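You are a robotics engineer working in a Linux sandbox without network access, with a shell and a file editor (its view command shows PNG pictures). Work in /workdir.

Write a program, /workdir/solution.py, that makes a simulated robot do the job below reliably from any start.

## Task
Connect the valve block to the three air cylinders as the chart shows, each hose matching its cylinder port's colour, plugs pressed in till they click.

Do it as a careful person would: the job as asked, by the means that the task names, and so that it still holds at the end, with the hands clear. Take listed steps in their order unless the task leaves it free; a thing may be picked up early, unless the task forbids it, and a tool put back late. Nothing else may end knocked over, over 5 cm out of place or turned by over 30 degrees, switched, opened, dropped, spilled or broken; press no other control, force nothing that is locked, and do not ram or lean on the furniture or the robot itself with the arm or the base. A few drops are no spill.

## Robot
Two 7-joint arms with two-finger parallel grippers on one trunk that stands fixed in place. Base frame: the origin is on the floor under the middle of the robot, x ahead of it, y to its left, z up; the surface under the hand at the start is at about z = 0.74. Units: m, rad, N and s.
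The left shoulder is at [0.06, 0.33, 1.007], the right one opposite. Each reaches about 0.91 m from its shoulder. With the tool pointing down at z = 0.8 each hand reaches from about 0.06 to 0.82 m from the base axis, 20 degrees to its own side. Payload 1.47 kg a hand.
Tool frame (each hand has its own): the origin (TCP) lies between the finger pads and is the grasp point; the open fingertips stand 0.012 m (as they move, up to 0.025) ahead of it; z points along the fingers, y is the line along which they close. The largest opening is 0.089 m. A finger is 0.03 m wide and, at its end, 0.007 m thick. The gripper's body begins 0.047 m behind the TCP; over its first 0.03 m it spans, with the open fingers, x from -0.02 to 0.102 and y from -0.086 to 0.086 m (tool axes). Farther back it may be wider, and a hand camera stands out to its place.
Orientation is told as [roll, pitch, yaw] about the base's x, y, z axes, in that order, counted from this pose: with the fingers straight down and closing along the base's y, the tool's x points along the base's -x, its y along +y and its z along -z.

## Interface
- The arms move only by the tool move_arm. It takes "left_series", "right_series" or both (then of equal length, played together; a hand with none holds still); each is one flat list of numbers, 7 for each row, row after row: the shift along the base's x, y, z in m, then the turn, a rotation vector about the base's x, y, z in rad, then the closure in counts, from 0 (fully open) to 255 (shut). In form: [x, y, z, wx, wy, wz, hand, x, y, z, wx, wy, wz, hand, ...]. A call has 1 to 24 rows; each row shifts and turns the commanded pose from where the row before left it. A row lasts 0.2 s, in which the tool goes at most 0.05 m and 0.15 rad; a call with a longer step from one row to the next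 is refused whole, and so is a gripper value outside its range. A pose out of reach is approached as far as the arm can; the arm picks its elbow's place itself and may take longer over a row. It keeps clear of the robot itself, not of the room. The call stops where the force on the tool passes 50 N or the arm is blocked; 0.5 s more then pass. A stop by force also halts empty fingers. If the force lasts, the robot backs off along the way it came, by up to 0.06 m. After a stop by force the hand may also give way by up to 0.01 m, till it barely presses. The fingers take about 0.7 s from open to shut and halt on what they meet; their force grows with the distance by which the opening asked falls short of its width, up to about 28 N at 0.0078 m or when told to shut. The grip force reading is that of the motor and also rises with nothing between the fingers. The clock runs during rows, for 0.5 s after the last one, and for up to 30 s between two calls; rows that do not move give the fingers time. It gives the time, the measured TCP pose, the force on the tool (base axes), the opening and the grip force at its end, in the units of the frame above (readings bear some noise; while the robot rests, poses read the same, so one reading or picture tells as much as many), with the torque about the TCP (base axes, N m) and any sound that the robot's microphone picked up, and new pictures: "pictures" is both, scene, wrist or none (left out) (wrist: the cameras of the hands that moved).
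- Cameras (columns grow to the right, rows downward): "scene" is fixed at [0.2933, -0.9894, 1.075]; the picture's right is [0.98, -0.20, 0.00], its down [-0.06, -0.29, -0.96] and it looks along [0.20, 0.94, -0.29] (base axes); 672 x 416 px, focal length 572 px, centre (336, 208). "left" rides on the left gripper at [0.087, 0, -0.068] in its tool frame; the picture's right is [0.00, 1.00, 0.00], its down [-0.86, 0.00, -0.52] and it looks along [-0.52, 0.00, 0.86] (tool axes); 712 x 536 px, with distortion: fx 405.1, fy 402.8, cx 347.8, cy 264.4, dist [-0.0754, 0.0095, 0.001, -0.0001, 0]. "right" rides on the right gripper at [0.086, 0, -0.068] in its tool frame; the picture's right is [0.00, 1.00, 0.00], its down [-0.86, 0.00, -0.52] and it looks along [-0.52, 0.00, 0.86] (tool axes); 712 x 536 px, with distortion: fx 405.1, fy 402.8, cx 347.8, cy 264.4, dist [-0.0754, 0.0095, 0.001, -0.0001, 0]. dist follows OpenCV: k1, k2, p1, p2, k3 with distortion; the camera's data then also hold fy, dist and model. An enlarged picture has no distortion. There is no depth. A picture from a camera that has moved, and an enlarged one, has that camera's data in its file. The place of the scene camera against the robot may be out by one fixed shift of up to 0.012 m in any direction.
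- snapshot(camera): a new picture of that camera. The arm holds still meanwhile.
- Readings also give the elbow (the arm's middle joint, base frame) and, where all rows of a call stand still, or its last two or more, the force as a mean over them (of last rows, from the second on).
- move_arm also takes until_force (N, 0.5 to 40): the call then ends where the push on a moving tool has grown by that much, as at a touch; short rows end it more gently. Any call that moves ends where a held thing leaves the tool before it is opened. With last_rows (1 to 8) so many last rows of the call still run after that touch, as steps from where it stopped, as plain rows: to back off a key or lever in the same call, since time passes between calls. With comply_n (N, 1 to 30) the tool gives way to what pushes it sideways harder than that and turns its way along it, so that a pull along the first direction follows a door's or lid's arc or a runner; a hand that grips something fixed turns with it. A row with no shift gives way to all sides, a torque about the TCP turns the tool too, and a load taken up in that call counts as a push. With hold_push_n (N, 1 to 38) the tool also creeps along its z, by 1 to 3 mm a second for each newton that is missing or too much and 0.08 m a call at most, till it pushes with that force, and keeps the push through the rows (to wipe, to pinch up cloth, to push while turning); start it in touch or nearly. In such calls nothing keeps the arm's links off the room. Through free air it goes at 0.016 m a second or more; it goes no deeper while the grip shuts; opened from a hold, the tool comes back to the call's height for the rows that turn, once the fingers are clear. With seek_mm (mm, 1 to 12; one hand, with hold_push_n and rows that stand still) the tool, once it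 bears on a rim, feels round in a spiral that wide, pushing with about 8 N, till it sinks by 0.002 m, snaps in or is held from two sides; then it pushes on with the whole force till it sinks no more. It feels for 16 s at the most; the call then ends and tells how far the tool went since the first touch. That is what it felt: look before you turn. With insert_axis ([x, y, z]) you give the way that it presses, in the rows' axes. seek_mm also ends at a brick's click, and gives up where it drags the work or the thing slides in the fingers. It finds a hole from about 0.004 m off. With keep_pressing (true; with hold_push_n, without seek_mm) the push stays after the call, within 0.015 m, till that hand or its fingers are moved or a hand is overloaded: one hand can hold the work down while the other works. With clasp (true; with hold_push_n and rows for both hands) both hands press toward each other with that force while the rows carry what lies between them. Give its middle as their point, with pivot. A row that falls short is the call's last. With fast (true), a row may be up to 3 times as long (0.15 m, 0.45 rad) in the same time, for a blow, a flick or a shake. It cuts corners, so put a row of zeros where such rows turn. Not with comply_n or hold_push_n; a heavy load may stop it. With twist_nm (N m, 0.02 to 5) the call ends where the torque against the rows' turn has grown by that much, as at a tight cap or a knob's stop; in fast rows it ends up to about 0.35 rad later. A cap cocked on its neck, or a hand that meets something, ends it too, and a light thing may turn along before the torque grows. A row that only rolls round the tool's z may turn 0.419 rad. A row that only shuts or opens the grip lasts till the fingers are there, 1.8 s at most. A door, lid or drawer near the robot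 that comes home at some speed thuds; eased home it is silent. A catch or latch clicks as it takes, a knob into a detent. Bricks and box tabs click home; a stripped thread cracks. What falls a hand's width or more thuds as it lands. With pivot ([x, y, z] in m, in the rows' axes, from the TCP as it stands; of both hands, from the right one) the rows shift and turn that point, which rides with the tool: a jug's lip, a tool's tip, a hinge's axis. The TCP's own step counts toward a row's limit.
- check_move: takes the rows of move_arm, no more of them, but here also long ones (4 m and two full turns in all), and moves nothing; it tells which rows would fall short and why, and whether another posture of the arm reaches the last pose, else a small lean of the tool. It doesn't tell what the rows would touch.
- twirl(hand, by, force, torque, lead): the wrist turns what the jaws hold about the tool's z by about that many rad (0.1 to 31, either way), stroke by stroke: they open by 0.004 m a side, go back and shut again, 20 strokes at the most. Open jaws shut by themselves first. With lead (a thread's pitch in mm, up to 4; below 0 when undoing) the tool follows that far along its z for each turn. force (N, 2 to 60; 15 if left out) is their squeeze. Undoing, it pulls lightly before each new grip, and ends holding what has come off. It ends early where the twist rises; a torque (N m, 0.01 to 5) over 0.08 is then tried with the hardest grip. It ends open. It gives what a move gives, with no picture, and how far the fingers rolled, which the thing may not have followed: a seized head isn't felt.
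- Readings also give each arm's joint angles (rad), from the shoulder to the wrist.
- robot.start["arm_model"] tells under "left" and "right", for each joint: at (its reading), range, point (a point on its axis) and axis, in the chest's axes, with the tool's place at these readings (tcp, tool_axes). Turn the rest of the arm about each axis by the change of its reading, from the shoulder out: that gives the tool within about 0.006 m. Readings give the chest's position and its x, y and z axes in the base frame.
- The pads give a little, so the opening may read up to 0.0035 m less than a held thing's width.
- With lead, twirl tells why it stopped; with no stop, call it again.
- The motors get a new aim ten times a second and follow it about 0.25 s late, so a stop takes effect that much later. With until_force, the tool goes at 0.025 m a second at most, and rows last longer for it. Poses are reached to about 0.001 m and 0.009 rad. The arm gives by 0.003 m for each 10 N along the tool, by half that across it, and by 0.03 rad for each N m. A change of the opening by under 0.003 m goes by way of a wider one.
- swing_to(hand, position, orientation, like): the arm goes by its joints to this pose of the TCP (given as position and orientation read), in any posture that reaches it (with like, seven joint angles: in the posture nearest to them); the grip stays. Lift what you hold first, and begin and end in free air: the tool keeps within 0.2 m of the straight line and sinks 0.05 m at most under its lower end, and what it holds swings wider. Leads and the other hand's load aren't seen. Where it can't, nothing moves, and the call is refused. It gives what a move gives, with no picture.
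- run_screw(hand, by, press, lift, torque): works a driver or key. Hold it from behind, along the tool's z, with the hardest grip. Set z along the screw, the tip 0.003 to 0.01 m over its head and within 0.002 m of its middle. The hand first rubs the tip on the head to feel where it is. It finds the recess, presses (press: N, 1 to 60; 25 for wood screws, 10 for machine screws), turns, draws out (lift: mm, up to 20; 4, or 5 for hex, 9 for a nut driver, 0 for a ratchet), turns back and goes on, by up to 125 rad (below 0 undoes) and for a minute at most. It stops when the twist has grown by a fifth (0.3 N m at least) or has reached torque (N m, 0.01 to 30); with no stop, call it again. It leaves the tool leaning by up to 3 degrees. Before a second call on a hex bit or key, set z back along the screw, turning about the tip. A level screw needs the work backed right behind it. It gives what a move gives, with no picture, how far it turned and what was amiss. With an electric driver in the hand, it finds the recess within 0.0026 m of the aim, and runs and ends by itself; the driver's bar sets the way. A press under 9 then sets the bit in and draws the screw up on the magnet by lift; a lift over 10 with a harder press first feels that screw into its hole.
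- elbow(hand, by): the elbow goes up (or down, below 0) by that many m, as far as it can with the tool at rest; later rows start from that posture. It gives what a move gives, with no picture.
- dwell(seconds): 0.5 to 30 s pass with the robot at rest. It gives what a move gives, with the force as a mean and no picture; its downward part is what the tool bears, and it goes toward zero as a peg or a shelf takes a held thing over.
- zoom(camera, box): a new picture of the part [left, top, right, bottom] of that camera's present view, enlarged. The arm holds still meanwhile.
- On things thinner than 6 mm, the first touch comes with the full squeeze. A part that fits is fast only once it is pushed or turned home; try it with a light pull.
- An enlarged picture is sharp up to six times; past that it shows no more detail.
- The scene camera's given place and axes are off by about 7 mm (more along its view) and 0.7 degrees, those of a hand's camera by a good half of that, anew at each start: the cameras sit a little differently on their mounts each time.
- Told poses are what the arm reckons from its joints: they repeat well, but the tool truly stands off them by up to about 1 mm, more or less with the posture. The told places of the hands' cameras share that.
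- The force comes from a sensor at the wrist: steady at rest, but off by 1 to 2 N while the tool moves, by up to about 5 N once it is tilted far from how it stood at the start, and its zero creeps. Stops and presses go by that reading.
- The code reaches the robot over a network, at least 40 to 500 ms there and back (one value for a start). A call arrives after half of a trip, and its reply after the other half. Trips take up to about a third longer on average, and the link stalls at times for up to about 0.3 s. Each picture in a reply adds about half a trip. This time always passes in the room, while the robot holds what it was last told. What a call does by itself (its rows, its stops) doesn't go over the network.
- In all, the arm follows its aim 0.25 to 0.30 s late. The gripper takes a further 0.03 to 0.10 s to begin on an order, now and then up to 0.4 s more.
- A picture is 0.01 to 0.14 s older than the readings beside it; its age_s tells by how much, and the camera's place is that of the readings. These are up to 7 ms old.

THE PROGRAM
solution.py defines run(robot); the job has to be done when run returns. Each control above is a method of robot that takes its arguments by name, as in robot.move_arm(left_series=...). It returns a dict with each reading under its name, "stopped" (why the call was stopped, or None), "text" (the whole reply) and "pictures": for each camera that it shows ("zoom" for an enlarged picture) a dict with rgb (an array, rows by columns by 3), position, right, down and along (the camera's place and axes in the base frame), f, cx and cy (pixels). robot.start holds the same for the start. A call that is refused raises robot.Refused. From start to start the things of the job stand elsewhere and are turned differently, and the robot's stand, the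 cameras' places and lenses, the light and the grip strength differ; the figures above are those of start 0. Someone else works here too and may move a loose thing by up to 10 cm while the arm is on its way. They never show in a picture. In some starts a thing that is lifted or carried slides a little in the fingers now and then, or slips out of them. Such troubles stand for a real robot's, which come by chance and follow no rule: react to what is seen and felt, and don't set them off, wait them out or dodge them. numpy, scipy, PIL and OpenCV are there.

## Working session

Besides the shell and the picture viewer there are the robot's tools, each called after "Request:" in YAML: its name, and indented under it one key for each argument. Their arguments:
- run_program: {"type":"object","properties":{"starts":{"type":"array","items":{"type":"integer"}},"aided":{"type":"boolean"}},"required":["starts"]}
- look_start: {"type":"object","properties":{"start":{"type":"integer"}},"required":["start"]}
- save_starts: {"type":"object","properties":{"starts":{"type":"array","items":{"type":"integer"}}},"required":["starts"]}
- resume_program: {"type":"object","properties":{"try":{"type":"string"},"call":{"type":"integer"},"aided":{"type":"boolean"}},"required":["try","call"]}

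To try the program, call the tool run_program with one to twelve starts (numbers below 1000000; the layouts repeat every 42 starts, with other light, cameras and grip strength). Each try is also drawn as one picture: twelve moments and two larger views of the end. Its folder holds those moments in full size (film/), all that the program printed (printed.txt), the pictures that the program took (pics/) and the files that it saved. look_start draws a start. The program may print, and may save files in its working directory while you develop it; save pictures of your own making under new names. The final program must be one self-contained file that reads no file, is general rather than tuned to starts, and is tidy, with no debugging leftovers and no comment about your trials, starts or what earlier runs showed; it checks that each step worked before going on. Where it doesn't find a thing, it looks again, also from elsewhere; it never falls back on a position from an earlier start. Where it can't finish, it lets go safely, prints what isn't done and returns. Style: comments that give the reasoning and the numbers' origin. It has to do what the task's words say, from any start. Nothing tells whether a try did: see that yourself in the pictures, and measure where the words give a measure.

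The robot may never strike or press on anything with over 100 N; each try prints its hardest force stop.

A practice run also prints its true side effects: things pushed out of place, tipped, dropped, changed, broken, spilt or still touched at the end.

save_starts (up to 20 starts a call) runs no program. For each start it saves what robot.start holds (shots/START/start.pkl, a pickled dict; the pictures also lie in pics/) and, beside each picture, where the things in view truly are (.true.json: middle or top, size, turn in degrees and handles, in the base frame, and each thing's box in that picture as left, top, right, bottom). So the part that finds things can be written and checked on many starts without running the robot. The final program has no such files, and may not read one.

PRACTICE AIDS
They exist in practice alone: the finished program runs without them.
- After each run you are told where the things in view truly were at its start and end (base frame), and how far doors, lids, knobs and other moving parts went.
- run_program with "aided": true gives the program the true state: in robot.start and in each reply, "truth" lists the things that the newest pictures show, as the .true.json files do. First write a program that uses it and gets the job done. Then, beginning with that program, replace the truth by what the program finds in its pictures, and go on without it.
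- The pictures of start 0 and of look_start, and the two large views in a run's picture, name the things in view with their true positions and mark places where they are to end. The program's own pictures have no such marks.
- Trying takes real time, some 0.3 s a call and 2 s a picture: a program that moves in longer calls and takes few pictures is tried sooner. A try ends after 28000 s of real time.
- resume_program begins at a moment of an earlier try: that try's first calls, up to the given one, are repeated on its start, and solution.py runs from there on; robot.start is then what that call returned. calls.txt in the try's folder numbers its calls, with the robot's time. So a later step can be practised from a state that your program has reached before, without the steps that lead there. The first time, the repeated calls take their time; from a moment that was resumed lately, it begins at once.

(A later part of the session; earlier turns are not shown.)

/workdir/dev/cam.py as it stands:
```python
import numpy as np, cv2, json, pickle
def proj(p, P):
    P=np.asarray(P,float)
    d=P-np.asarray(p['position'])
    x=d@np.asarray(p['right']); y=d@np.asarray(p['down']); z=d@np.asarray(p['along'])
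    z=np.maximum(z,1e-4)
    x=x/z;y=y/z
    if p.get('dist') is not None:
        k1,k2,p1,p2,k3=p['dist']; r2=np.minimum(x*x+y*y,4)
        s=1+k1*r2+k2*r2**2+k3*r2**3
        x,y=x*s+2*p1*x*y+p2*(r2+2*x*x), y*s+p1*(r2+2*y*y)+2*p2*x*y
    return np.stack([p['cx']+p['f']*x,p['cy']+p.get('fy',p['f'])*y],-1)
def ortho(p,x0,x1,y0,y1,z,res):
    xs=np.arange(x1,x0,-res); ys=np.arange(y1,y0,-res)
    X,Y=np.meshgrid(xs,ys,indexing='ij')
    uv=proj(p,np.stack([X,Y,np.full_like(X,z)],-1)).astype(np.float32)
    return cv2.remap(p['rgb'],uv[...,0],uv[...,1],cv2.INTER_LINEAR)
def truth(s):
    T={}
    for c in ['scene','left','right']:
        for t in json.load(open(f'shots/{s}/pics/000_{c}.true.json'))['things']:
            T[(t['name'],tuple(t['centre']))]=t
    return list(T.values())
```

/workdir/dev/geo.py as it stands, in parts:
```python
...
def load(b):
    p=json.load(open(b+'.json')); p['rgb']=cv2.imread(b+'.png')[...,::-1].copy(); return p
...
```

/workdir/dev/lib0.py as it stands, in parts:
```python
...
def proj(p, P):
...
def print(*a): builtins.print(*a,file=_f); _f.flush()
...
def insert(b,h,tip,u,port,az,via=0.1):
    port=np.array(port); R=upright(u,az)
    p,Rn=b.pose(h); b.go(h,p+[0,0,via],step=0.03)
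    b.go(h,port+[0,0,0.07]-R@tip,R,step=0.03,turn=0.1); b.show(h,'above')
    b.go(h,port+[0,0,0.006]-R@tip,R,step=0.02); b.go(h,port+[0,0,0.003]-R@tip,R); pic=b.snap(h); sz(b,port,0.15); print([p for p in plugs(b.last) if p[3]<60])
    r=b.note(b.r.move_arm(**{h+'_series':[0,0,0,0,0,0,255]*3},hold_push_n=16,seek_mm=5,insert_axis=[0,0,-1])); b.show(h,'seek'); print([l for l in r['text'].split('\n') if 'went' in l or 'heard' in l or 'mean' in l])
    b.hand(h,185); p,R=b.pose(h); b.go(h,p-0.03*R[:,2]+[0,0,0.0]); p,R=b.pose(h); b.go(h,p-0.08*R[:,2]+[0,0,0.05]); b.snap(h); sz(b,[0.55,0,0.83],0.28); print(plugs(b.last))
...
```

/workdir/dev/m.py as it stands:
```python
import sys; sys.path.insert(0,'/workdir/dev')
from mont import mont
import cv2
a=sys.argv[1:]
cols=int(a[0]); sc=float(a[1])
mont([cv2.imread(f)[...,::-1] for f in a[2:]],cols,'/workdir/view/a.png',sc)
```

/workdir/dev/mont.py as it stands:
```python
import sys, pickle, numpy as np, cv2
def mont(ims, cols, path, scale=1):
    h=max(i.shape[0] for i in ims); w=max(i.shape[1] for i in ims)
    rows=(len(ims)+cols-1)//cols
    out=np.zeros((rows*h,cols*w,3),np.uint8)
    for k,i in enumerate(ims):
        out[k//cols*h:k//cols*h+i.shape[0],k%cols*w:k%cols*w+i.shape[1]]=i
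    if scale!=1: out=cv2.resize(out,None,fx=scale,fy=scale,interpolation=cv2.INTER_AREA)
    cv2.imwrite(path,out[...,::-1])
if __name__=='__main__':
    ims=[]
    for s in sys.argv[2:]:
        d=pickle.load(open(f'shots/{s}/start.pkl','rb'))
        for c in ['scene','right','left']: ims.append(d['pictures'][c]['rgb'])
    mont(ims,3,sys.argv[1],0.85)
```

Request:
run_program:
  starts: [0,42,5]

```text
start 0: the program ran to its end; ended at 110 s after 42 calls; force stops 0; side effects: none; picture: runs/010_start0/film.png
truly, at the start (base frame, m): blue air hose middle [0.583, 0.226, 0.743]; blue hose plug middle [0.457, 0.248, 0.747], turned -89.0 degrees; blue hose plug middle [0.457, 0.201, 0.747], turned -89.0 degrees; red air hose middle [0.549, -0.248, 0.743]; red hose plug middle [0.439, -0.185, 0.747], turned -112.0 degrees; red hose plug middle [0.421, -0.229, 0.747], turned -112.0 degrees; blue air hose middle [0.514, 0.286, 0.743]; blue hose plug middle [0.407, 0.339, 0.747], turned -121.0 degrees; blue hose plug middle [0.383, 0.299, 0.747], turned -121.0 degrees; blue air hose middle [0.67, 0.376, 0.743]; blue hose plug middle [0.545, 0.407, 0.747], turned -93.0 degrees; blue hose plug middle [0.543, 0.36, 0.747], turned -93.0 degrees; red air hose middle [0.7, -0.346, 0.743]; red hose plug middle [0.584, -0.293, 0.747], turned -104.0 degrees; red hose plug middle [0.572, -0.338, 0.747], turned -104.0 degrees; red air hose middle [0.599, -0.531, 0.743]
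truly, at the end (base frame, m): blue air hose middle [0.583, 0.226, 0.743]; blue hose plug middle [0.457, 0.248, 0.747], turned -89.0 degrees; red air hose middle [0.549, -0.248, 0.743]; red hose plug middle [0.439, -0.185, 0.747], turned -112.0 degrees; red hose plug middle [0.421, -0.229, 0.747], turned -112.0 degrees; blue air hose middle [0.514, 0.286, 0.743]; blue hose plug middle [0.407, 0.339, 0.747], turned -121.0 degrees; blue hose plug middle [0.383, 0.299, 0.747], turned -121.0 degrees; blue air hose middle [0.67, 0.376, 0.743]; blue hose plug middle [0.545, 0.407, 0.747], turned -93.0 degrees; blue hose plug middle [0.543, 0.36, 0.747], turned -93.0 degrees; red air hose middle [0.7, -0.346, 0.743]; red hose plug middle [0.584, -0.293, 0.747], turned -104.0 degrees; red hose plug middle [0.572, -0.338, 0.747], turned -104.0 degrees; red air hose middle [0.599, -0.531, 0.743]; red hose plug middle [0.516, -0.433, 0.747], turned -130.0 degrees

start 42: the program ran to its end; ended at 94 s after 42 calls; force stops 0; side effects: none; picture: runs/010_start42/film.png
truly, at the start (base frame, m): blue air hose middle [0.583, 0.226, 0.743]; blue hose plug middle [0.457, 0.248, 0.747], turned -89.0 degrees; blue hose plug middle [0.457, 0.201, 0.747], turned -89.0 degrees; red air hose middle [0.549, -0.248, 0.743]; red hose plug middle [0.439, -0.185, 0.747], turned -112.0 degrees; red hose plug middle [0.421, -0.229, 0.747], turned -112.0 degrees; blue air hose middle [0.514, 0.286, 0.743]; blue hose plug middle [0.407, 0.339, 0.747], turned -121.0 degrees; blue hose plug middle [0.383, 0.299, 0.747], turned -121.0 degrees; blue air hose middle [0.67, 0.376, 0.743]; blue hose plug middle [0.545, 0.407, 0.747], turned -93.0 degrees; blue hose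 plug middle [0.543, 0.36, 0.747], turned -93.0 degrees; red air hose middle [0.7, -0.346, 0.743]; red hose plug middle [0.584, -0.293, 0.747], turned -104.0 degrees; red hose plug middle [0.572, -0.338, 0.747], turned -104.0 degrees; red air hose middle [0.599, -0.531, 0.743]
truly, at the end (base frame, m): blue air hose middle [0.583, 0.226, 0.743]; red air hose middle [0.549, -0.248, 0.743]; red hose plug middle [0.439, -0.185, 0.747], turned -112.0 degrees; red hose plug middle [0.421, -0.229, 0.747], turned -112.0 degrees; blue air hose middle [0.514, 0.286, 0.743]; blue hose plug middle [0.407, 0.339, 0.747], turned -121.0 degrees; blue hose plug middle [0.383, 0.299, 0.747], turned -121.0 degrees; blue air hose middle [0.67, 0.376, 0.743]; blue hose plug middle [0.545, 0.407, 0.747], turned -93.0 degrees; blue hose plug middle [0.543, 0.36, 0.747], turned -93.0 degrees; red air hose middle [0.7, -0.346, 0.743]; red hose plug middle [0.584, -0.293, 0.747], turned -104.0 degrees; red hose plug middle [0.572, -0.338, 0.747], turned -104.0 degrees; red air hose middle [0.599, -0.531, 0.743]; red hose plug middle [0.516, -0.433, 0.747], turned -130.0 degrees; red hose plug middle [0.486, -0.469, 0.747], turned -130.0 degrees

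start 5: the program ran to its end; ended at 105 s after 42 calls; force stops 0; side effects: none; picture: runs/010_start5/film.png
truly, at the start (base frame, m): blue air hose middle [0.579, 0.241, 0.743]; blue hose plug middle [0.466, 0.303, 0.747], turned -108.0 degrees; blue hose plug middle [0.451, 0.259, 0.747], turned -108.0 degrees; red air hose middle [0.593, -0.14, 0.743]; red hose plug middle [0.464, -0.149, 0.747], turned -73.0 degrees; red hose plug middle [0.477, -0.194, 0.747], turned -73.0 degrees; blue air hose middle [0.748, 0.383, 0.745]; blue hose plug middle [0.623, 0.41, 0.747], turned -90.0 degrees; blue hose plug middle [0.621, 0.362, 0.747], turned -92.0 degrees; blue air hose middle [0.688, 0.442, 0.745]; blue hose plug middle [0.563, 0.482, 0.747], turned -96.0 degrees; blue hose plug middle [0.564, 0.436, 0.747], turned -100.0 degrees; red air hose middle [0.564, -0.324, 0.743]; red hose plug middle [0.457, -0.259, 0.747], turned -118.0 degrees; red hose plug middle [0.436, -0.301, 0.747], turned -118.0 degrees; red air hose middle [0.669, -0.394, 0.743]
truly, at the end (base frame, m): blue air hose middle [0.579, 0.241, 0.743]; blue hose plug middle [0.466, 0.303, 0.747], turned -108.0 degrees; blue hose plug middle [0.451, 0.259, 0.747], turned -108.0 degrees; red air hose middle [0.593, -0.14, 0.743]; red hose plug middle [0.464, -0.149, 0.747], turned -73.0 degrees; red hose plug middle [0.477, -0.194, 0.747], turned -73.0 degrees; blue air hose middle [0.748, 0.383, 0.745]; blue hose plug middle [0.623, 0.41, 0.747], turned -90.0 degrees; blue hose plug middle [0.621, 0.362, 0.747], turned -92.0 degrees; blue air hose middle [0.688, 0.442, 0.745]; blue hose plug middle [0.563, 0.482, 0.747], turned -96.0 degrees; blue hose plug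 middle [0.564, 0.436, 0.747], turned -100.0 degrees; red air hose middle [0.564, -0.324, 0.743]; red hose plug middle [0.457, -0.259, 0.747], turned -118.0 degrees; red hose plug middle [0.436, -0.301, 0.747], turned -118.0 degrees; red air hose middle [0.669, -0.394, 0.743]
```

```bash
cd /workdir; ls -d runs/* | tail -3; R=$(ls -d runs/*start0 | tail -1); cat $R/log.txt | grep -v -E '^(right_|left_|chest)'| cut -c1-250; python3 dev/m.py 4 0.6 $(ls $R/pics/*.png | grep -v 000_ | tail -18)
```

```text
runs/010_start0
runs/010_start42
runs/010_start5
right dt 3.4 real 2.2 err mm [0.  0.3 0.6] deg 0.16 [-0.25 -0.8  -0.02  2.46 -0.01  1.49 -0.27] dq [ 0. -0. -0. -0.  0.  0.  0.] None
left dt 3.9 real 2.5 err mm [0.1 0.2 0.1] deg 0.09 [-0.25 -0.8  -0.02  2.46 -0.01  1.49 -0.27] dq [-0. -0.  0. -0.  0. -0. -0.] None
t: 7.3
left dt 3.0 real 2.5 err mm [-0.5 -0.6 -0. ] deg 0.14 [ 0.76 -0.02  0.01  2.18 -0.62  0.67  1.2 ] dq [-0.09  0.    0.09 -0.    0.    0.    0.  ] None
left dt 3.4 real 1.8 err mm [-0.2 -0.1  0.2] deg 0.25 [ 1.12  0.1  -0.01  2.51 -1.75  0.98  2.57] dq [-0.06  0.    0.06 -0.    0.    0.01 -0.  ] None
left dt 7.5 real 3.9 err mm [-0.5 -0.2  0.2] deg 0.25 [ 0.28 -0.07  0.01  2.62  2.07  0.66 -2.46] dq [-0.   -0.    0.   -0.   -0.01 -0.    0.  ] None
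left dt 6.8 real 4.0 err mm [ 0.  -0.2 -0. ] deg 0.29 [ 1.24  0.66 -0.15  1.51 -0.82  1.4   1.94] dq [ 0.01 -0.   -0.01  0.    0.   -0.01  0.  ] None
left dt 3.2 real 1.9 err mm [-0.2  0.4 -0.1] deg 0.28 [ 0.7   0.2  -0.03  1.91 -0.23  0.82  0.81] dq [-0.03 -0.    0.03 -0.   -0.    0.01 -0.  ] None
left dt 4.8 real 3.2 err mm [-0.2  0.6 -0.1] deg 0.09 [ 0.1   0.03  0.01  2.25  1.15  0.92 -1.87] dq [ 0.04 -0.   -0.04  0.   -0.    0.    0.  ] None
left dt 6.5 real 4.5 err mm [-0.3 -0.4  0.4] deg 0.09 [ 1.1   0.42 -0.14  1.92 -0.91  0.95  2.32] dq [ 0.02 -0.   -0.02 -0.    0.01 -0.   -0.01] None
left dt 4.4 real 2.8 err mm [-0.5  0.4 -0.1] deg 0.17 [ 0.98  0.6  -0.    2.61  0.61 -1.27  0.04] dq [-0. -0.  0.  0. -0.  0. -0.] None
left dt 1.3 real 1.0 err mm [-0.4  0.  -0.1] deg 0.14 [ 0.99  0.52 -0.01  2.63  0.63 -1.22  0.01] dq [-0.01  0.    0.01 -0.   -0.   -0.   -0.01] None
left dt 4.1 real 3.2 err mm [0.2 0.2 0.6] deg 0.16 [ 0.14  0.26 -0.    1.96 -0.1   1.43 -0.17] dq [ 0.05 -0.   -0.06 -0.    0.01  0.   -0.01] None
left dt 2.5 real 2.2 err mm [0.  0.  0.1] deg 0.15 [-0.25 -0.8  -0.02  2.46 -0.01  1.49 -0.27] dq [ 0. -0. -0.  0. -0. -0.  0.] None
right dt 3.0 real 2.9 err mm [-0.7  0.6 -0.6] deg 0.27 [ 0.76 -0.02  0.01  2.18 -0.62  0.67  1.2 ] dq [-0.05  0.    0.05 -0.   -0.    0.    0.  ] None
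right dt 3.4 real 2.2 err mm [0.1 0.3 0.1] deg 0.15 [ 1.12  0.11 -0.01  2.51 -1.75  0.98  2.57] dq [-0.07 -0.    0.07 -0.    0.    0.   -0.  ] None
right dt 7.4 real 5.3 err mm [-0.1 -0.4  0.1] deg 0.36 [ 0.28 -0.07  0.01  2.62  2.07  0.66 -2.46] dq [-0.   -0.   -0.    0.   -0.01  0.01  0.01] None
right dt 6.7 real 4.9 err mm [0.2 0.2 0.2] deg 0.28 [ 1.24  0.66 -0.15  1.51 -0.82  1.4   1.94] dq [ 0.01 -0.   -0.02  0.01  0.   -0.01 -0.  ] None
right dt 3.1 real 1.8 err mm [ 0.  -0.1  0.3] deg 0.10 [ 0.7   0.2  -0.03  1.91 -0.23  0.82  0.81] dq [-0.02 -0.    0.02  0.   -0.01  0.    0.  ] None
right dt 4.7 real 2.9 err mm [-0.1 -0.3  0.4] deg 0.22 [ 0.1   0.03  0.01  2.25  1.15  0.92 -1.87] dq [ 0.05 -0.   -0.05  0.    0.   -0.   -0.  ] None
right dt 6.5 real 3.6 err mm [0.5 0.3 0.4] deg 0.11 [ 1.1   0.42 -0.14  1.92 -0.91  0.95  2.32] dq [ 0.01 -0.   -0.01 -0.    0.01 -0.   -0.01] None
right dt 4.6 real 2.8 err mm [-0.4  0.3 -0.4] deg 0.20 [ 0.98  0.6  -0.    2.6   0.61 -1.27  0.04] dq [-0.01  0.    0.01 -0.    0.01 -0.   -0.01] None
right dt 1.3 real 0.8 err mm [-0.1  0.2  0. ] deg 0.20 [ 0.99  0.52 -0.01  2.63  0.63 -1.22  0.01] dq [-0.02  0.    0.02 -0.    0.01 -0.01 -0.01] None
right dt 4.1 real 3.2 err mm [-0.2  0.   0.4] deg 0.11 [ 0.14  0.26 -0.    1.96 -0.1   1.43 -0.17] dq [ 0.05 -0.   -0.06  0.    0.01  0.   -0.01] None
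right dt 2.6 real 1.5 err mm [-0.3 -0.3  0. ] deg 0.21 [-0.25 -0.8  -0.02  2.46 -0.01  1.49 -0.27] dq [-0.  0. -0.  0. -0. -0.  0.] None
left dt 4.2 real 3.5 err mm [-0.2 -1.   0.1] deg 0.23 [ 0.77  0.19 -0.01  2.13 -2.12  0.92  2.46] dq [-0.03  0.    0.03 -0.    0.    0.01 -0.01] None
left dt 2.5 real 1.7 err mm [-1.   0.9  0.2] deg 0.39 [ 0.28 -0.37  0.03  2.75 -1.75  1.06  2.38] dq [-0.01 -0.01  0.    0.01 -0.01 -0.01  0.  ] None
```

View /workdir/view/a.png

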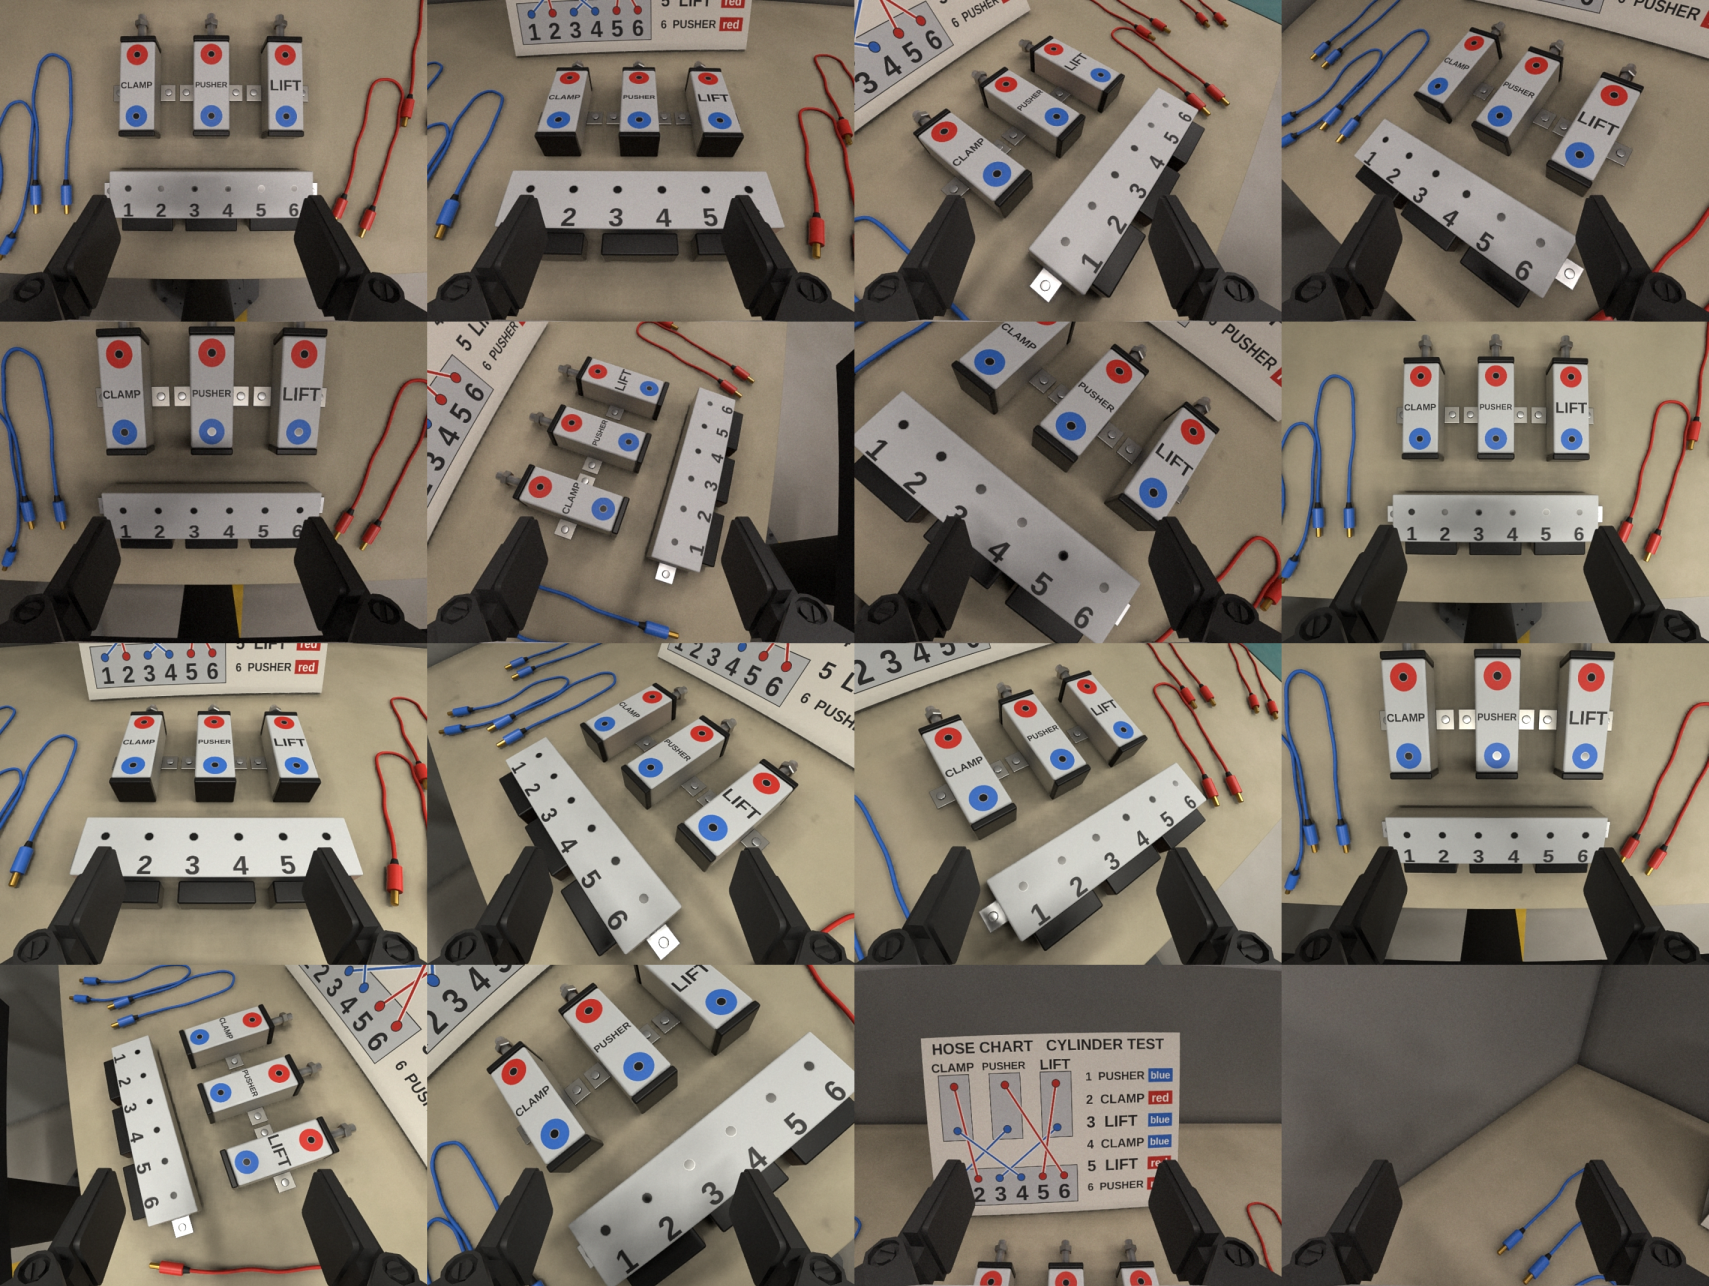

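```bash
cd /workdir; cat > dev/ba.py <<'E'
import sys,glob; sys.path.insert(0,'dev')
from geo import *
from scipy.optimize import least_squares
from scipy.spatial.transform import Rotation as Rot
def corr(p,d):
    A=np.array([p['right'],p['down'],p['along']]).T
    q=dict(p); q['position']=np.array(p['position'])+A@d[:3]; B=A@Rot.from_rotvec(d[3:]).as_matrix()
    q['right'],q['down'],q['along']=B.T; return q
def spot(p,P,kind):
    R=0.0135 if kind!='v' else 0.004
    P=np.array(P,float)
    for it in range(3):
        half=R+(0.009 if it==0 else 0.003)
        g=np.arange(-half,half+1e-9,0.0003); Xg,Yg=np.meshgrid(g,g,indexing='ij')
        uv=proj(p,P+np.stack([Xg,Yg,0*Xg],-1)).astype(np.float32)
        if uv.min()<1 or uv[...,0].max()>710 or uv[...,1].max()>534: return None
        im=cv2.remap(p['rgb'],uv[...,0],uv[...,1],cv2.INTER_LINEAR).astype(float)
        r=np.hypot(Xg,Yg)
        if kind=='v':
            s=im.mean(2); w=np.percentile(s,70); s=(w-s)/w
            if s.max()<0.6: return None
        else: s=(im[...,0]-im[...,2])*(1 if kind=='r' else -1); s-=np.percentile(s,10)
        hi=np.percentile(s[r<half],98 if kind=='v' else 85)
        m=np.clip((s/hi-0.3)/0.4,0,1)*(r<half)
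        if kind!='v' and it>0: m[r<0.008]=1
        P[:2]+=[(m*Xg).sum()/m.sum(),(m*Yg).sum()/m.sum()]
    rad=np.sqrt(m.sum()/np.pi)*0.0003
    if abs(rad-R)>0.0012: return None
    return proj(p,P),rad
for run,off in(('010_start0',(0,0)),('010_start42',(0,0))):
    V=[(f.split('_')[-1][:-4],load(f[:-4])) for f in sorted(glob.glob(f'runs/{run}/pics/*.png')) if '000_' not in f][:14]
    L=np.array([[0.478,0.100-0.0416*k,0.78] for k in range(6)]+[[x,0.09-0.095*k,0.78] for x in(0.57,0.65) for k in range(3)]); kinds='vvvvvvbbbrrr'
    D={'left':np.zeros(6),'right':np.zeros(6)}
    for it in range(2):
        obs=[];rads=[]
        for h,p in V:
            for j in range(12):
                s=spot(corr(p,D[h]),L[j],kinds[j])
                if s is not None: obs.append((h,p,j,s[0])); rads.append((j,s[1]))
        def res(x):
            D={'left':x[:6],'right':x[6:12]}; L=x[12:].reshape(-1,3)
            return np.concatenate([proj(corr(p,D[h]),L[j])-uv for h,p,j,uv in obs])
        r=least_squares(res,np.r_[D['left'],D['right'],L.ravel()],loss='soft_l1',x_scale=0.001)
        D={'left':r.x[:6],'right':r.x[6:12]}; L=r.x[12:].reshape(-1,3)
    print(run,len(obs),'rms px',np.sqrt(np.mean(r.fun**2)),{h:np.round(d*1e3,1) for h,d in D.items()}); print(np.round(L,4).tolist()); print(np.mean([r for j,r in rads if j<6]),np.mean([r for j,r in rads if j>=6]))
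    for h,p in V:
        e=np.array([proj(corr(p,D[h]),L[j])-uv for hh,pp,j,uv in obs if pp is p]); print(h[0],len(e),np.round(e.mean(0),1),np.round(e.std(0),2),end='; ')
    print()
E
python3 dev/ba.py
```

```text
010_start0 138 rms px 0.6160739811001261 {'left': array([ 1.2,  5.4, -5.5,  4.1, -1. ,  4.1]), 'right': array([-2.6,  1.5, -1.7,  0.1, -4.8,  1.4])}
[[0.4779, 0.1017, 0.7815], [0.4777, 0.0595, 0.7814], [0.4775, 0.0174, 0.7814], [0.4774, -0.0247, 0.7811], [0.4773, -0.0668, 0.781], [0.477, -0.1085, 0.7805], [0.5698, 0.0912, 0.7814], [0.5696, -0.0039, 0.7809], [0.5693, -0.099, 0.7805], [0.6498, 0.0909, 0.7814], [0.6496, -0.0041, 0.781], [0.6493, -0.0993, 0.7806]]
0.0040163803519058855 0.013767550654797902
l 8 [ 0.7 -0.3] [0.14 0.13]; l 11 [ 0.  -0.5] [0.56 2.34]; l 8 [-0.6  0.1] [0.11 0.28]; l 10 [-0.2 -0.1] [0.17 0.07]; l 12 [ 0.4 -0.3] [0.24 0.15]; l 10 [-0.7  0.2] [0.08 0.14]; l 9 [0.2 0.3] [0.18 0.13]; r 8 [0.5 0.2] [0.13 0.1 ]; r 12 [-0.1 -0. ] [0.28 0.17]; r 11 [-0.6 -0.4] [0.11 0.22]; r 8 [0.2 0.4] [0.23 0.22]; r 12 [0.1 0.1] [0.27 0.23]; r 11 [-0.1 -0.3] [0.22 0.22]; r 8 [0.2 0.1] [0.21 0.3 ]; 
010_start42 144 rms px 0.39839585380210557 {'left': array([-3.5, -0.3,  0.7,  0.5,  2.9, -2.7]), 'right': array([-2.2,  2.8,  3.7,  1.4,  2.1,  3.2])}
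[[0.4776, 0.1008, 0.7815], [0.4776, 0.0587, 0.7816], [0.4777, 0.0165, 0.7816], [0.4777, -0.0256, 0.7818], [0.4777, -0.0676, 0.7819], [0.4777, -0.1095, 0.782], [0.5698, 0.0907, 0.7812], [0.5699, -0.0045, 0.7812], [0.5699, -0.0996, 0.7814], [0.6499, 0.0907, 0.7812], [0.65, -0.0044, 0.7813], [0.65, -0.0996, 0.7813]]
0.003963734659016807 0.013722277430158516
l 8 [-0.1  0.2] [0.07 0.11]; l 12 [-0.2 -0.5] [0.12 0.09]; l 10 [ 0.  -0.2] [0.05 0.11]; l 10 [-0.5  0. ] [0.06 0.11]; l 12 [0.8 0.7] [0.13 0.13]; l 12 [-0.  -0.2] [0.12 0.08]; l 8 [ 0.1 -0. ] [0.11 0.11]; r 9 [-0.1  0.1] [0.09 0.27]; r 12 [0.4 0.5] [0.15 0.06]; r 11 [0.1 0.2] [0.21 0.08]; r 9 [-0.5  0.3] [0.07 0.16]; r 12 [-0.5 -0.5] [0.16 0.06]; r 11 [ 0.4 -0.4] [0.12 0.05]; r 8 [ 0.2 -0.2] [0.09 0.18]; 
```

```bash
cd /workdir; ls; ls dev runs; cat dev/lib0.py; cat dev/kin2.py
```

```text
dev
pics
runs
shots
solution.py
start0
view
dev:
ba.py
cam.py
e1.py
e2.py
e3.py
e4.py
e5.py
e6.py
geo.py
kin.py
kin2.py
lib0.py
m.py
mont.py
reach.py
top.py

runs:
002_start1
005_start0
006_start0
007_start0
008_start0
009_start0
010_start0
010_start42
010_start5
import time, pickle
import numpy as np, cv2
from scipy.spatial.transform import Rotation as Rot
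R0=np.diag([-1.,1.,-1.])
def rot(axis,deg):
    return Rot.from_rotvec(np.asarray(axis,float)*np.radians(deg)).as_matrix()
X,Y,Z=np.eye(3)
def unit(v):
    v=np.asarray(v,float); return v/np.linalg.norm(v)
class Bot:
    def __init__(s,robot):
        s.r=robot; s.last=robot.start
        s.grip={h:(0 if robot.start[h+'_gripper_width']>0.085 else 255) for h in('left','right')}
    def pose(s,h):
        return np.array(s.last[h+'_position']), Rot.from_euler('xyz',s.last[h+'_orientation']).as_matrix()@R0
    def note(s,r):
        if 'left_position' in r: s.last=r
        return r
    def rows(s,h,p,R,step=0.04,turn=0.13,n=None,grip=None):
        p0,Ra=s.pose(h)
        R=Ra if R is None else R
        p=p0 if p is None else np.asarray(p,float)
        w=Rot.from_matrix(R@Ra.T).as_rotvec(); d=p-p0
        n=n or max(1,int(np.ceil(max(np.linalg.norm(d)/step,np.linalg.norm(w)/turn))))
        if grip is not None: s.grip[h]=grip
        return [list(d/n)+list(w/n)+[s.grip[h]] for _ in range(n)]
    def go(s,h,p=None,R=None,step=0.04,turn=0.13,grip=None,n=None,**kw):
        rows=s.rows(h,p,R,step,turn,n,grip)
        for i in range(0,len(rows),24):
            r=s.note(s.r.move_arm(**{h+'_series':[float(v) for row in rows[i:i+24] for v in row]},**kw))
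            if r['stopped']: break
        return r
    def hand(s,h,g,n=1):
        s.grip[h]=g
        return s.note(s.r.move_arm(**{h+'_series':[0,0,0,0,0,0,g]*n}))
    def swing(s,h,p,R,like=None):
        kw={} if like is None else {'like':[float(v) for v in like]}
        return s.note(s.r.swing_to(hand=h,position=[float(v) for v in p],orientation=[float(v) for v in Rot.from_matrix(R@R0.T).as_euler('xyz')],**kw))
    def snap(s,c):
        return s.note(s.r.snapshot(camera=c))['pictures'][c]
    def zoom(s,c,box):
        return s.note(s.r.zoom(camera=c,box=[int(v) for v in box]))['pictures']['zoom']
    def show(s,h,tag=''):
        r=s.last
        print(tag,'t',r['t'],h,r[h+'_position'],r[h+'_orientation'],'F',r[h+'_contact_force'],'w',r[h+'_gripper_width'],r[h+'_gripper_force'],'q',r[h+'_joint angles'],'stop',r['stopped'],'sound',r.get('sound'))
CAM=np.array([0.087,0,-0.068]); CAMR=np.array([[0,1,0],[-0.857,0,-0.515],[-0.515,0,0.857]]).T
def look_pose(target,dist,along,right):
    a=unit(along); r=unit(np.asarray(right,float)-np.dot(right,a)*a); d=np.cross(a,r)
    C=np.array([r,d,a]).T
    R=C@np.linalg.inv(CAMR); U,_,V=np.linalg.svd(R); R=U@V
    return np.asarray(target)-a*dist-R@CAM,R
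def proj(p, P):
    P=np.asarray(P,float)
    d=P-np.asarray(p['position'])
    x=d@np.asarray(p['right']); y=d@np.asarray(p['down']); z=d@np.asarray(p['along'])
    z=np.maximum(z,1e-4)
    x=x/z;y=y/z
    if p.get('dist') is not None:
        k1,k2,p1,p2,k3=p['dist']; r2=np.minimum(x*x+y*y,4)
        s=1+k1*r2+k2*r2**2+k3*r2**3
        x,y=x*s+2*p1*x*y+p2*(r2+2*x*x), y*s+p1*(r2+2*y*y)+2*p2*x*y
    return np.stack([p['cx']+p['f']*x,p['cy']+p.get('fy',p['f'])*y],-1)
def sz(b,P,half=0.12):
    s=b.r.start['pictures']['scene'] if 'scene' in b.r.start['pictures'] else SC
    u,v=proj(s,P); w=max(56,s['f']*half/np.linalg.norm(np.array(P)-s['position'])); h=w*0.62
    u=np.clip(u,w,672-w); v=np.clip(v,h,416-h)
    return b.zoom('scene',[u-w,v-h,u+w,v+h])
SC={"position": [0.2933, -0.9894, 1.075], "right": [0.9788, -0.2047, 0.0], "down": [-0.0597, -0.2854, -0.9565], "along": [0.1958, 0.9363, -0.2916], "f": 571.5, "cx": 336.0, "cy": 208.0}
def RB(az,phi):
    "tool leaning so that it points toward azimuth az by phi from straight down; camera on that side"
    return rot(Z,az)@rot(Y,-phi)@rot(Z,180)@R0
def plugs(r):
    T=r.get('truth'); T=T['things'] if isinstance(T,dict) else T
    return [(t['name'][0],t['centre'],t['yaw'],t['tilt']) for t in T or [] if 'plug' in t['name']]
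import builtins
_f=open('log.txt','a')
def print(*a): builtins.print(*a,file=_f); _f.flush()
def pick(b,h,C,az,th=10,back=0.004):
    "C truth centre; az = direction from pin to hose"
    R=RB(az,-th); u=-rot(Z,az)@X
    B=np.array(C)-0.007*u
    # tool point on the plug axis
    zt=0.025-(0.006-0.015*np.sin(np.radians(th)))/np.cos(np.radians(th))
    p=B-back*u-R@[0,0,zt]
    b.go(h,p+[0,0,0.05],R,grip=175); b.go(h,p,R,step=0.015); b.hand(h,255); b.show(h,'picked')
    p,R=b.pose(h)
    return R.T@(B+0.028*u-p),R.T@u
def pick(b,h,C,yaw,tilt=90,th=10,op=178):
    az=yaw+90; d=np.radians(90-tilt); t=np.radians(th)
    u=rot(Z,az)@np.array([-np.cos(d),0,-np.sin(d)]); R=RB(az,-th)
    face=np.array(C)+0.007*u
    # lowest corner 1 mm over the table; leading corner 1.5 mm behind the barrel face
    lead=R@[-0.015,0,0.025]; low=min(lead[2],(R@[0.015,0,0.025])[2])
    e=rot(Z,az)@X; p=face.copy(); p[2]=0.7412-low
    p+=e*((-0.0015-(p+lead-face)@u)/(e@u))
    b.go(h,p+[0,0,0.06],R,grip=op); b.go(h,p,R,step=0.015); b.show(h,'open'); b.hand(h,255); b.show(h,'picked')
    p,R=b.pose(h)
    return R.T@(face+0.014*u-p),R.T@u
def upright(u,az):
    return RB(az,np.degrees(np.arctan2(-u[0],u[2])))
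def insert(b,h,tip,u,port,az,via=0.1):
    port=np.array(port); R=upright(u,az)
    p,Rn=b.pose(h); b.go(h,p+[0,0,via],step=0.03)
    b.go(h,port+[0,0,0.07]-R@tip,R,step=0.03,turn=0.1); b.show(h,'above')
    b.go(h,port+[0,0,0.006]-R@tip,R,step=0.02); b.go(h,port+[0,0,0.003]-R@tip,R); pic=b.snap(h); sz(b,port,0.15); print([p for p in plugs(b.last) if p[3]<60])
    r=b.note(b.r.move_arm(**{h+'_series':[0,0,0,0,0,0,255]*3},hold_push_n=16,seek_mm=5,insert_axis=[0,0,-1])); b.show(h,'seek'); print([l for l in r['text'].split('\n') if 'went' in l or 'heard' in l or 'mean' in l])
    b.hand(h,185); p,R=b.pose(h); b.go(h,p-0.03*R[:,2]+[0,0,0.0]); p,R=b.pose(h); b.go(h,p-0.08*R[:,2]+[0,0,0.05]); b.snap(h); sz(b,[0.55,0,0.83],0.28); print(plugs(b.last))
VALVE={k:[0.478,0.100-0.041*(k-1),0.78] for k in range(1,7)}
CYL={(n,c):[x,y,0.78] for n,y in(('C',0.091),('P',-0.0025),('L',-0.096)) for c,x in(('b',0.5685),('r',0.6485))}
def rodr(a,t):
    x,y,z=a; c,s=np.cos(t),np.sin(t); v=1-c
    return np.array([[c+x*x*v,x*y*v-z*s,x*z*v+y*s],[x*y*v+z*s,c+y*y*v,y*z*v-x*s],[x*z*v-y*s,y*z*v+x*s,c+z*z*v]])
class Kin:
    W=np.array([0,0,1.0,0,0.25,0,0.1])
    def __init__(s,start,h):
        m=start['arm_model'][h]; chest=np.array(start['chest position'])
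        s.at=np.array(m['at']); s.lo,s.hi=np.array(m['range']).T
        s.pt=np.array(m['point'])+chest; s.ax=np.array(m['axis']); s.ax/=np.linalg.norm(s.ax,axis=1)[:,None]
        s.tcp=np.array(m['tcp'])+chest; s.R=np.array(m['tool_axes']).T
    def fk(s,q):
        R=np.eye(3); t=np.zeros(3); P=[];A=[]
        for i in range(7):
            p=R@s.pt[i]+t; a=R@s.ax[i]; P.append(p);A.append(a)
            D=rodr(a,q[i]-s.at[i]); R=D@R; t=D@(t-p)+p
        return R@s.tcp+t,R@s.R,np.array(P),np.array(A)
    def ik(s,p,R):
        d=p-0.25*R[:,2]-s.pt[0]
        q=np.array([np.arctan2(d[1],d[0])*s.ax[0,2],0.3,0,1.9,0,0.5,0])
        for i in range(60):
            tp,tR,P,A=s.fk(q)
            e=np.r_[p-tp,0.3*cv2.Rodrigues(R@tR.T)[0].ravel()]
            J=np.vstack([np.cross(A,tp-P).T,0.3*A.T])
            mu=max(1e-3*0.7**i,1e-6)
            dq=np.linalg.solve(J.T@J+mu*np.diag(s.W+0.5),J.T@e-mu*s.W*q)
            q=np.clip(q+dq*min(1,0.4/max(1e-9,np.abs(dq).max())),s.lo+0.1,s.hi-0.1)
            if i>15 and np.abs(dq).max()<3e-3: break
        return q if np.linalg.norm(e)<1e-3 else None
```

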